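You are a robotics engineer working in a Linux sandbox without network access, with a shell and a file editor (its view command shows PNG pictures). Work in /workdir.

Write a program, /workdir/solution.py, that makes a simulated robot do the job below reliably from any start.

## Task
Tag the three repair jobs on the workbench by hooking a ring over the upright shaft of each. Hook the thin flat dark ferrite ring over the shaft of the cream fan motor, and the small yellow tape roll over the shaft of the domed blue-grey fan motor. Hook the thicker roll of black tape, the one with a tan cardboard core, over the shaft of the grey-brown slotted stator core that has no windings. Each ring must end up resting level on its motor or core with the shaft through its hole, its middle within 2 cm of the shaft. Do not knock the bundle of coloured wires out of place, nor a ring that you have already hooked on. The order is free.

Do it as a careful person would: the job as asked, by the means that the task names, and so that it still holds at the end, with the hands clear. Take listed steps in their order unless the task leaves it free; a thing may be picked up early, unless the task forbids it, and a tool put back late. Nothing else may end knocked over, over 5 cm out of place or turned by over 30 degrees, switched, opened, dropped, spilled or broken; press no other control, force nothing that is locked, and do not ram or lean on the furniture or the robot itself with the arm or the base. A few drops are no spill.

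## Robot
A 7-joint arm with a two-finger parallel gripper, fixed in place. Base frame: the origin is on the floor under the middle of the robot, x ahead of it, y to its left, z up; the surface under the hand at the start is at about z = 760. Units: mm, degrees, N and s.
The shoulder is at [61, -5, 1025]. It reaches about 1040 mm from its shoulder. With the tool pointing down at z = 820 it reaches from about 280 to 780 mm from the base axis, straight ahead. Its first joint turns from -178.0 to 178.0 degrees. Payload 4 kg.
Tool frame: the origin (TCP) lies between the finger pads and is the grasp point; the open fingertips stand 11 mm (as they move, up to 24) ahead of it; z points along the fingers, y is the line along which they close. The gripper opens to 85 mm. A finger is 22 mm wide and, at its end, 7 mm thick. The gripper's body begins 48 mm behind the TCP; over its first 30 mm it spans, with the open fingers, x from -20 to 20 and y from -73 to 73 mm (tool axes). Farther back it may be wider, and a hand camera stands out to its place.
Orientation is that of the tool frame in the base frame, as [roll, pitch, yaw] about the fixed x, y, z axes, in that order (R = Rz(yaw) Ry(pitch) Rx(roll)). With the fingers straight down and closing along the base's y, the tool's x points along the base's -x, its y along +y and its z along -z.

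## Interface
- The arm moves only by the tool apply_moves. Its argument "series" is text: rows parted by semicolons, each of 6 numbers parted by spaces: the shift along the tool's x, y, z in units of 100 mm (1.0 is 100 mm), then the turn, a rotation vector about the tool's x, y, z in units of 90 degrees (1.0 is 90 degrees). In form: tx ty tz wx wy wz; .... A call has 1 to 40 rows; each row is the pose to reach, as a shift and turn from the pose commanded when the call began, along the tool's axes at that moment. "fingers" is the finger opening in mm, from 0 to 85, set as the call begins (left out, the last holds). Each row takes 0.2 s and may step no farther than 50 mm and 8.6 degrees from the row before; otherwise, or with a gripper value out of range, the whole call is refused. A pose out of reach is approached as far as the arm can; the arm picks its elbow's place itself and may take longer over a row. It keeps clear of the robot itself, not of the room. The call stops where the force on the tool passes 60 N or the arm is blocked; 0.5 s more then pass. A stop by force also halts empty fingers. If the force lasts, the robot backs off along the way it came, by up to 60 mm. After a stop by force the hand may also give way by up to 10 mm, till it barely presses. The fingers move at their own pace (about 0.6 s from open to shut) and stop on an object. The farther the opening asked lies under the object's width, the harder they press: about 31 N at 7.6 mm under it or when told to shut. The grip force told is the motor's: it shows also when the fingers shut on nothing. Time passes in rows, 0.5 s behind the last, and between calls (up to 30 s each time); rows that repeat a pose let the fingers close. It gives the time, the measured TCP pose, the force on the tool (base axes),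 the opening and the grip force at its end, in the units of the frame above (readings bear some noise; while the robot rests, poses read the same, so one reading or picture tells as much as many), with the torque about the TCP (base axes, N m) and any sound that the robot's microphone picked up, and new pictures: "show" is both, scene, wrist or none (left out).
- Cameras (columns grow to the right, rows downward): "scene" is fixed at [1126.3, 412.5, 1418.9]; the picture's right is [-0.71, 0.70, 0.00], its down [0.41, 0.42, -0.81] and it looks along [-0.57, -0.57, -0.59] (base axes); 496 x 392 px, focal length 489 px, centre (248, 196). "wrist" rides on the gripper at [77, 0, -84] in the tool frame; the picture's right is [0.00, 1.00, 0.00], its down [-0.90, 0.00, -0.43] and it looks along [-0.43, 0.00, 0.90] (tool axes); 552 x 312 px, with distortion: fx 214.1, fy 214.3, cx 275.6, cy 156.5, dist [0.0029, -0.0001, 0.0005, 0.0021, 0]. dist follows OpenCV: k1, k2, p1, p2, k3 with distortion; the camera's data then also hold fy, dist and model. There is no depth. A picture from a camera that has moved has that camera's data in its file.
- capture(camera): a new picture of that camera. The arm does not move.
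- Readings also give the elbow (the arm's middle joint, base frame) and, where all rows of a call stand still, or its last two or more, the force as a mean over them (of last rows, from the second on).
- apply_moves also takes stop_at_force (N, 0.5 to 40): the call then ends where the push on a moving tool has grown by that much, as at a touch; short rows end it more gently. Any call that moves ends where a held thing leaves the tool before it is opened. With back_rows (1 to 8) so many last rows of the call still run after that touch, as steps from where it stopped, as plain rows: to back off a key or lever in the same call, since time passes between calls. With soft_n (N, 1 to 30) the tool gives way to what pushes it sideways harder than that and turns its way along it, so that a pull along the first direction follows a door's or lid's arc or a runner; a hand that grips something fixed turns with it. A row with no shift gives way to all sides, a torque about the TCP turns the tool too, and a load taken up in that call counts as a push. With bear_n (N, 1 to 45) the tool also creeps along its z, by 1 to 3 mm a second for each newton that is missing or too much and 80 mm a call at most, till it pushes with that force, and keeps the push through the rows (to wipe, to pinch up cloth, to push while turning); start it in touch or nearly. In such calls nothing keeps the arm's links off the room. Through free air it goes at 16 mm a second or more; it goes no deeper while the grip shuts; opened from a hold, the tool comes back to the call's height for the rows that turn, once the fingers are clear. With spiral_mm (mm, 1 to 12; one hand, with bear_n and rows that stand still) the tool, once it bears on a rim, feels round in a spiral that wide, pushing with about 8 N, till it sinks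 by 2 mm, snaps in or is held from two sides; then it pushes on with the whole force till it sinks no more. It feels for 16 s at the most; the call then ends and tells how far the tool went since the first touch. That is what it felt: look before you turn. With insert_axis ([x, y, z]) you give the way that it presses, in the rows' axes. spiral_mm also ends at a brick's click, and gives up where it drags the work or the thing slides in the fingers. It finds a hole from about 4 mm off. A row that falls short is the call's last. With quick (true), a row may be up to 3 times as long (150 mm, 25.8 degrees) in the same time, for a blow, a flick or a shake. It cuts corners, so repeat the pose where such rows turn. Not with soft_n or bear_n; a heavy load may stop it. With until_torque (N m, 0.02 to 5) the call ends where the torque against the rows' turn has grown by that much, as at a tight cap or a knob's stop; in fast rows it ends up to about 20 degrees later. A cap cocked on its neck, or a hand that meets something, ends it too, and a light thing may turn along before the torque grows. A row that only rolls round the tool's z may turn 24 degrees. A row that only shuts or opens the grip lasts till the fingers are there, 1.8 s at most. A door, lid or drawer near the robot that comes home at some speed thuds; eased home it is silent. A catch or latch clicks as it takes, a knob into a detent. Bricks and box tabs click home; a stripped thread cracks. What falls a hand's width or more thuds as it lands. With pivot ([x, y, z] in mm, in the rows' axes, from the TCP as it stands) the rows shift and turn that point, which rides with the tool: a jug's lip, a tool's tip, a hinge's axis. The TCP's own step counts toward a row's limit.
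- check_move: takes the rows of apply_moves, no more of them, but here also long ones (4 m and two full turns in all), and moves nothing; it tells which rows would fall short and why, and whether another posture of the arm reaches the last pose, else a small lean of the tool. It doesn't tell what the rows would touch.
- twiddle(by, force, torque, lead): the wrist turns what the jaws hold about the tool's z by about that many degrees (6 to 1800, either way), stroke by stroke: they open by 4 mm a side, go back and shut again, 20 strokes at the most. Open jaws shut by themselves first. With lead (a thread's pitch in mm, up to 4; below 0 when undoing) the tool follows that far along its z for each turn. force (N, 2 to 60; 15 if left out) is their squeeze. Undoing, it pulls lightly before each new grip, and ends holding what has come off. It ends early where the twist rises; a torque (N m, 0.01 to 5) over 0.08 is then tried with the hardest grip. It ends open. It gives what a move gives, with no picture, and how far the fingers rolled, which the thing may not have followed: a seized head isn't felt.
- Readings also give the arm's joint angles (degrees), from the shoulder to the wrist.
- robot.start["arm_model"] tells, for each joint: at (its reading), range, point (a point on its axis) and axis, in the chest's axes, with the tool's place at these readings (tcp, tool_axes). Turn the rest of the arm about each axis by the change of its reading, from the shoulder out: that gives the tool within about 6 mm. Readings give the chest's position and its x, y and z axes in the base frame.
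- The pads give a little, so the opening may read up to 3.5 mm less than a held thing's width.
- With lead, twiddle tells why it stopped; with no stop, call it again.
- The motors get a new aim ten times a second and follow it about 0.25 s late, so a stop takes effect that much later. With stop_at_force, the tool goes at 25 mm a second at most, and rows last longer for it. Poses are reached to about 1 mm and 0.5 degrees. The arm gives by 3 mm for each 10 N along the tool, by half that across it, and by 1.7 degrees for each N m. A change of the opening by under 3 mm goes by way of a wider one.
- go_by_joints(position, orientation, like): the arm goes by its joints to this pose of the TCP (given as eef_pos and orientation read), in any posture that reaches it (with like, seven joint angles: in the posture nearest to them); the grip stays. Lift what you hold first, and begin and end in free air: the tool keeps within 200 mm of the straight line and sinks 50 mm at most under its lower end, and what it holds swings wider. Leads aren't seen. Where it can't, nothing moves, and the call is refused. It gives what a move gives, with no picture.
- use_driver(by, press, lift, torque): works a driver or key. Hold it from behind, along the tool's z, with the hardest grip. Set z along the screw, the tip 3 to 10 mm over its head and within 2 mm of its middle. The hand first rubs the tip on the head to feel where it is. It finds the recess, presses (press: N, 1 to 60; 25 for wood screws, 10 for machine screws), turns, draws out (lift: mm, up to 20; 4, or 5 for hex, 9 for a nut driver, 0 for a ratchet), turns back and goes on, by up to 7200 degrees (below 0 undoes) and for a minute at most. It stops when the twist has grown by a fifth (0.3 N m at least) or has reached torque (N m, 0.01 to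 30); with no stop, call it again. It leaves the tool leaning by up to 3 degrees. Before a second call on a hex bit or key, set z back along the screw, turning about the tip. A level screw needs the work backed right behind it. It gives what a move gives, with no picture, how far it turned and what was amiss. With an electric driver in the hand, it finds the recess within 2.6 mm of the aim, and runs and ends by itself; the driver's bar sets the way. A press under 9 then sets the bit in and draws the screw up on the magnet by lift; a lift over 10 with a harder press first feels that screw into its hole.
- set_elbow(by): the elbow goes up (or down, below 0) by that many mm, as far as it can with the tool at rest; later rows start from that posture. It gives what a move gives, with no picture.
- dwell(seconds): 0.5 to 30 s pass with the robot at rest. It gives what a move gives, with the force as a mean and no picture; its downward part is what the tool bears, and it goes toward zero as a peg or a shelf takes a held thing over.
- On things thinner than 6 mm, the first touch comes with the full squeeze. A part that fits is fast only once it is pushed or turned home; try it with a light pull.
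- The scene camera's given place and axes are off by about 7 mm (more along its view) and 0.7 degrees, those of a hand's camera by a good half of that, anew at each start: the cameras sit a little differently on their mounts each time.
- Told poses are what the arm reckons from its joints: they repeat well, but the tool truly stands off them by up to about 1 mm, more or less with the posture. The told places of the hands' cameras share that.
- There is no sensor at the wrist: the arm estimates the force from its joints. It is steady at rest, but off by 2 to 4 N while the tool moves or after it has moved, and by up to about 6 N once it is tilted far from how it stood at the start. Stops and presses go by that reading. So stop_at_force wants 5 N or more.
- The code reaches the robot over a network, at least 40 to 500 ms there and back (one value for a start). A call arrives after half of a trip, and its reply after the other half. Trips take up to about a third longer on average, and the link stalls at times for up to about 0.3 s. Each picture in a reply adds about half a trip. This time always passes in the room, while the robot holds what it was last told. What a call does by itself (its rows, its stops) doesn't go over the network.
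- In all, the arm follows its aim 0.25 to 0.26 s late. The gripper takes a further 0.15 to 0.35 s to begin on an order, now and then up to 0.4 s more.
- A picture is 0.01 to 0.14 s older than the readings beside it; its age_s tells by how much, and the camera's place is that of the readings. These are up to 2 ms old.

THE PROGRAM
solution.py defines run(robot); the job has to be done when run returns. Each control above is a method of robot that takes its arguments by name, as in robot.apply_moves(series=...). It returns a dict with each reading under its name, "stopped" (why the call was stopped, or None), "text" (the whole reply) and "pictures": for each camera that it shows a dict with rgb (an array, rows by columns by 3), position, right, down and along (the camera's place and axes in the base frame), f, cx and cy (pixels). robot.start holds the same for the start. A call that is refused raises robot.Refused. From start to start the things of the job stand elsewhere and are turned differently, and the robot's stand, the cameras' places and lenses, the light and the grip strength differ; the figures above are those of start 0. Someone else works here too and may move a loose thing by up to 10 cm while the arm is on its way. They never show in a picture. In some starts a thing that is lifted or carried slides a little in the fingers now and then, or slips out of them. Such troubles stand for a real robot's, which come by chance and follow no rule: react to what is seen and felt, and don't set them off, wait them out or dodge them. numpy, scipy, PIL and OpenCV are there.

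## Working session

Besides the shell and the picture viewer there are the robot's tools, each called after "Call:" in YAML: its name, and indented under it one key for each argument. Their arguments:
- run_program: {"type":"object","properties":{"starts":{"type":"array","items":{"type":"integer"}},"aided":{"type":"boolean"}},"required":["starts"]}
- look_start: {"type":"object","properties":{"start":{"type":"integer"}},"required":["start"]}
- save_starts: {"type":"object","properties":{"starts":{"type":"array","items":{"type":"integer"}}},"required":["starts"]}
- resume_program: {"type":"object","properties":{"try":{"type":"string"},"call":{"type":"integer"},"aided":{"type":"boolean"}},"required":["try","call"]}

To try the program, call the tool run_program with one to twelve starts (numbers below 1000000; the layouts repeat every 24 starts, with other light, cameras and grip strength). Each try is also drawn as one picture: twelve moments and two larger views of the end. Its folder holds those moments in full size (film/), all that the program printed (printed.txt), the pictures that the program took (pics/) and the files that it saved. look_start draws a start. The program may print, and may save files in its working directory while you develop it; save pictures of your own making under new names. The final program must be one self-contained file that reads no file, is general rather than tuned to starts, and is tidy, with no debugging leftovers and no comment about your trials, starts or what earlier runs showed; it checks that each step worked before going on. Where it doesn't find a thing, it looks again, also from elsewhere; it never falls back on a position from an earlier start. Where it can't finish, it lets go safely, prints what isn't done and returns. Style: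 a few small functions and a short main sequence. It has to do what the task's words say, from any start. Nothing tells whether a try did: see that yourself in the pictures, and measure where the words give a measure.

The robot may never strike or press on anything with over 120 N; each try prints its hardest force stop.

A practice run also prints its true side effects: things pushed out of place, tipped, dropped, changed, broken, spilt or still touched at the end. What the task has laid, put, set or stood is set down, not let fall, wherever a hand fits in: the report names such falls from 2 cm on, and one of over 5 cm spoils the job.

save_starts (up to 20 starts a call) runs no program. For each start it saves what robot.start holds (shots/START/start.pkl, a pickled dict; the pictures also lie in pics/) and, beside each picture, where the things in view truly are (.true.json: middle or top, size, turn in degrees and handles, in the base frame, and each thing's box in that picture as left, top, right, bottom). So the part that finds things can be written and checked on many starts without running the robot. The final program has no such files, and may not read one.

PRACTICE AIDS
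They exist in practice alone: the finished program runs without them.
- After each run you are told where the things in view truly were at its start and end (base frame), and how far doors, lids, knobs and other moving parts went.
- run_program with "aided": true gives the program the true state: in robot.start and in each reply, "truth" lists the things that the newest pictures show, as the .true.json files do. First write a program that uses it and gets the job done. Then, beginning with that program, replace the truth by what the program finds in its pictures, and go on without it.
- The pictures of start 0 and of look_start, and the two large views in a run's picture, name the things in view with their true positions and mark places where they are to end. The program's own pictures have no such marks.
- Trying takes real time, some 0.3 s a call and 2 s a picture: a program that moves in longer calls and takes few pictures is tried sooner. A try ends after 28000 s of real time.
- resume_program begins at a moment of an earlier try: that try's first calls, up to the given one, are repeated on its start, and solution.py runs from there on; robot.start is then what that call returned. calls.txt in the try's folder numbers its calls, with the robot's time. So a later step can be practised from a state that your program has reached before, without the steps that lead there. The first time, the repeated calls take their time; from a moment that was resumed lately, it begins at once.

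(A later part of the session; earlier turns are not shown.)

View /workdir/v/a.png

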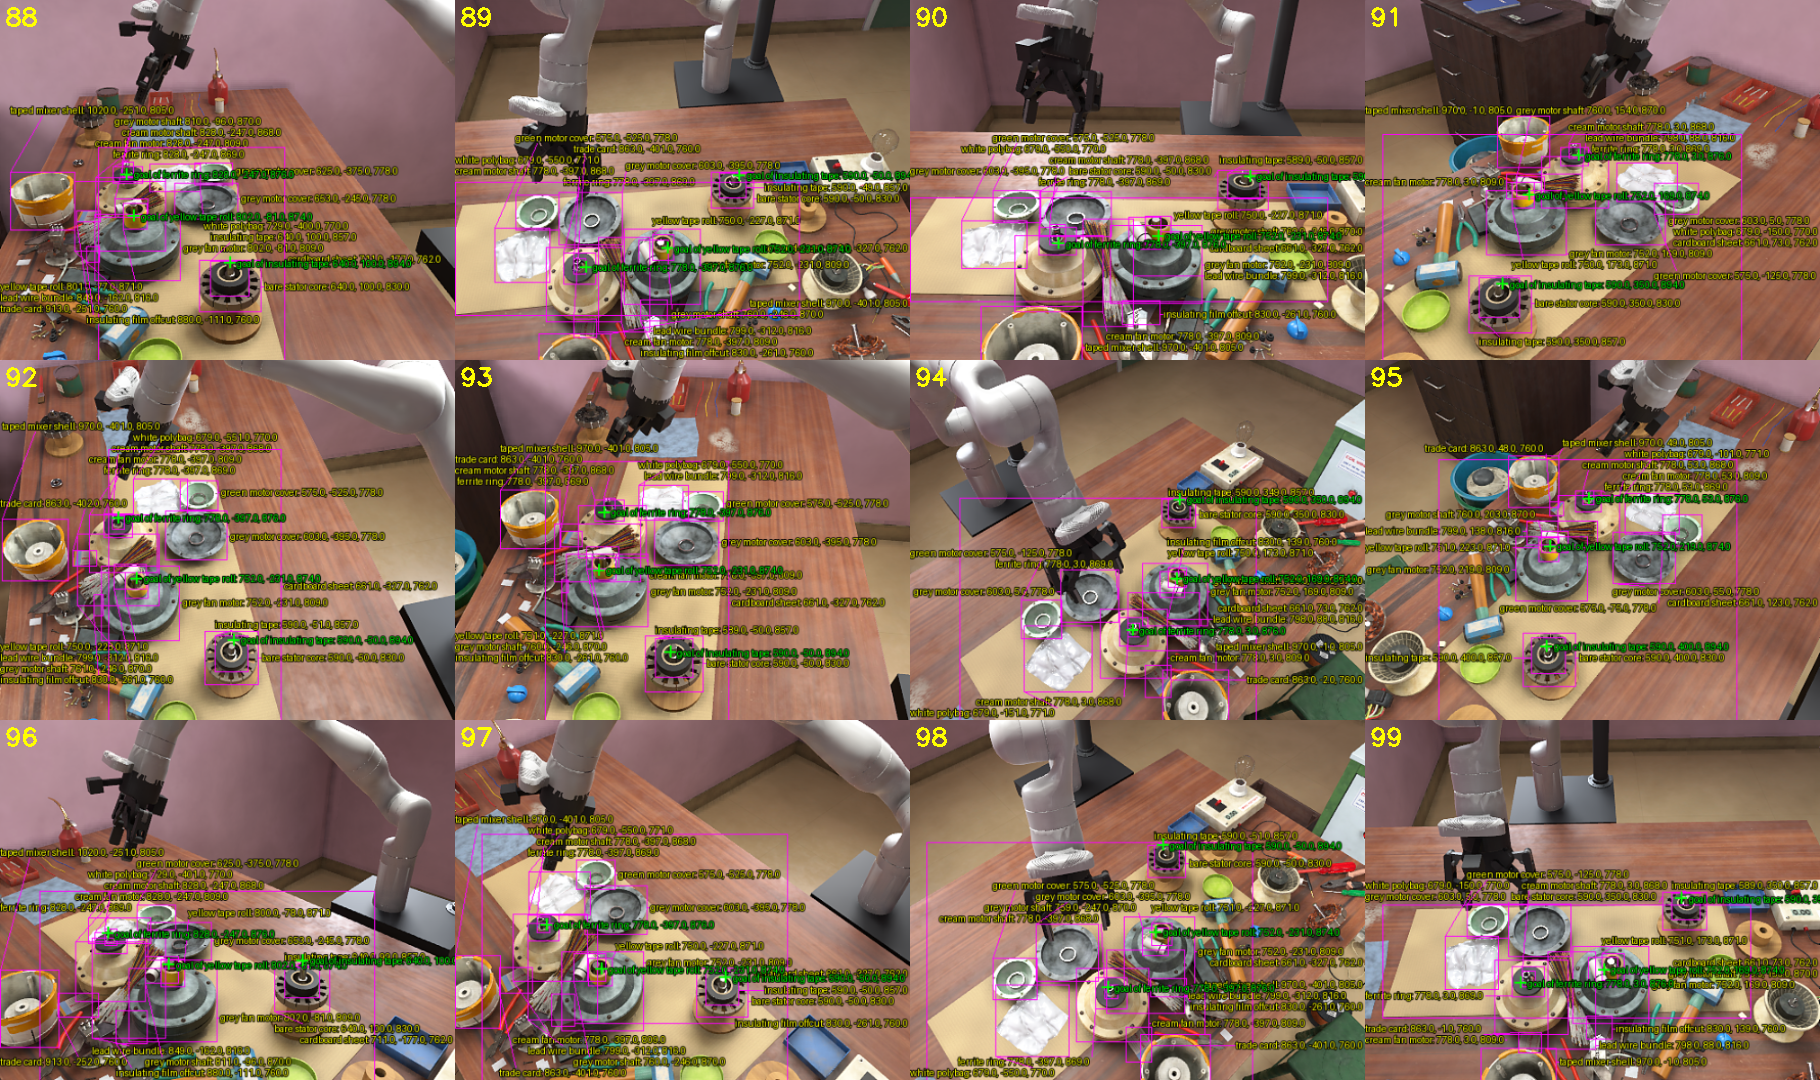

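```bash
cd /workdir && grep -n "^def \|^class " solution.py && sed -n '/^def run/,$p' solution.py && grep -n -i "slide\|drag\|nudge\|draw" solution.py; echo; cut -c1-170 runs/039_start94/calls.txt | sed -n 18,45p
```

```text
32:class Shape:
72:class Setback(Exception):
78:def heading(azimuth):
82:def bearing(point):
86:def apart(a, b):
90:def circle(radius, count=48):
94:def sloped(slopes):
98:def on_bench(shape, spot):
102:def lowest_point(ring, pose):
106:def lean(azimuth, tilt):
111:def within_reach(position, rotation):
120:def tip_length(opening):
125:def finger_sections(opening):
133:def hand_points(opening):
144:def hand_pose(pose, azimuth, tilt, opening, depth):
153:class View:
205:def calibrate(views):
233:def white_balance(views):
243:def grain(image):
249:def colour_match(image, colour):
255:def likeness(views, shape, pose, span, cell, others=()):
280:def outline(view, shape, pose):
293:def nearest_edges(view, pixels, normals, window):
306:def refine(views, shape, guess):
323:def match(views, shape, planes, span, others=()):
329:def find(views, shape, near, span, rises=(0,), others=(), least=0.5):
335:def find_lying(views, shape, near, span, others):
344:def find_leaning(views, ring, near, span, others):
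356:def yellow_patches(views, near, span, cell):
363:def wall_cover(ring, lie, eye, spots):
373:def find_tipped(views, near, toward):
392:def smooth_costs(costs, tone):
406:def surface(views):
426:class Space:
458:def grip_depth(ring):
462:def best_azimuths(space, ring, pose, straight):
475:def plan_placings(space, ring, post, seat):
482:def plan_grip(space, ring, pose, placings):
490:def plan_drag(space, ring, pose, placings):
504:def plan_turnover(points, ring, lie, places):
519:def seat_pose(points, ring, post, place):
532:class Arm:
610:class Bench:
699:def descend(arm, ring, position, rotation):
704:def grip(arm, ring, point):
712:def approach(arm, ring, pose, azimuth, tilt, opening, depth):
726:def drag(arm, ring, pose, azimuth, tilt, length):
735:def pick(arm, ring, pose, azimuth, tilt):
744:def sight(arm, view, ring, held, post, place):
756:def feel_down(arm, ring, position, rotation):
768:def put_on_shaft(arm, ring, held, post, place, seat, rotation):
776:def set_down(arm, position, rotation):
783:def carrying(arm, bench, ring, held):
798:def quarter_turn(arm, bench, lie, points, spot):
810:def stand_up(arm, bench):
826:def make_room(arm, bench, ring, placings, post_points):
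844:def hook(arm, bench, ring):
857:def attempt(step, *arguments):
866:def hook_and_check(arm, bench, ring):
880:def run(robot):
def run(robot):
    arm = Arm(robot)
    bench = Bench(arm)
    attempt(arm.face, bench.middle)
    undone = list(JOBS)
    for _ in range(3):
        for ring in undone:
            hook_and_check(arm, bench, ring)
        undone = [ring for ring in reversed(JOBS) if not attempt(bench.is_hooked, ring)]
        if not undone:
            break
    attempt(arm.rise, CLEAR + 100)
    for ring in undone:
        print(f"Not done: the {ring.name} is not on the {JOBS[ring].name}.")
490:def plan_drag(space, ring, pose, placings):
726:def drag(arm, ring, pose, azimuth, tilt, length):
727:    """Slides a ring back with the corner of the shut fingers in its hole; gives its new pose."""
758:    for nudge in (np.zeros(3), *circle(2.5, 6), np.zeros(3), *circle(4.5, 8), np.zeros(3)):
759:        arm.move(np.r_[(position + nudge)[:2], arm.position[2] + 4], rotation)
760:        left = arm.lower(position + nudge - 8 * UP, rotation, step=2.5) - 8
835:            better, *pull = plan_drag(space, ring, pose, placings)
837:                bench.places[ring] = drag(arm, ring, pose, *pull)

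18 59.3 s apply_moves
19 68.9 s apply_moves
20 70.8 s apply_moves
21 73.6 s apply_moves
22 77.1 s apply_moves
23 79.5 s apply_moves
24 82.5 s apply_moves
25 83.7 s apply_moves
26 86.2 s apply_moves
27 88.8 s apply_moves
28 90.5 s apply_moves
29 92.4 s apply_moves
30 94.2 s apply_moves
31 96.1 s apply_moves
32 103.0 s apply_moves
33 105.0 s apply_moves
34 106.9 s apply_moves
35 110.5 s apply_moves
36 112.9 s apply_moves
37 114.0 s apply_moves
38 116.4 s apply_moves
39 119.1 s apply_moves
40 122.9 s apply_moves
41 124.3 s apply_moves
42 125.7 s apply_moves
43 131.2 s apply_moves
44 133.3 s apply_moves
45 135.1 s apply_moves
```

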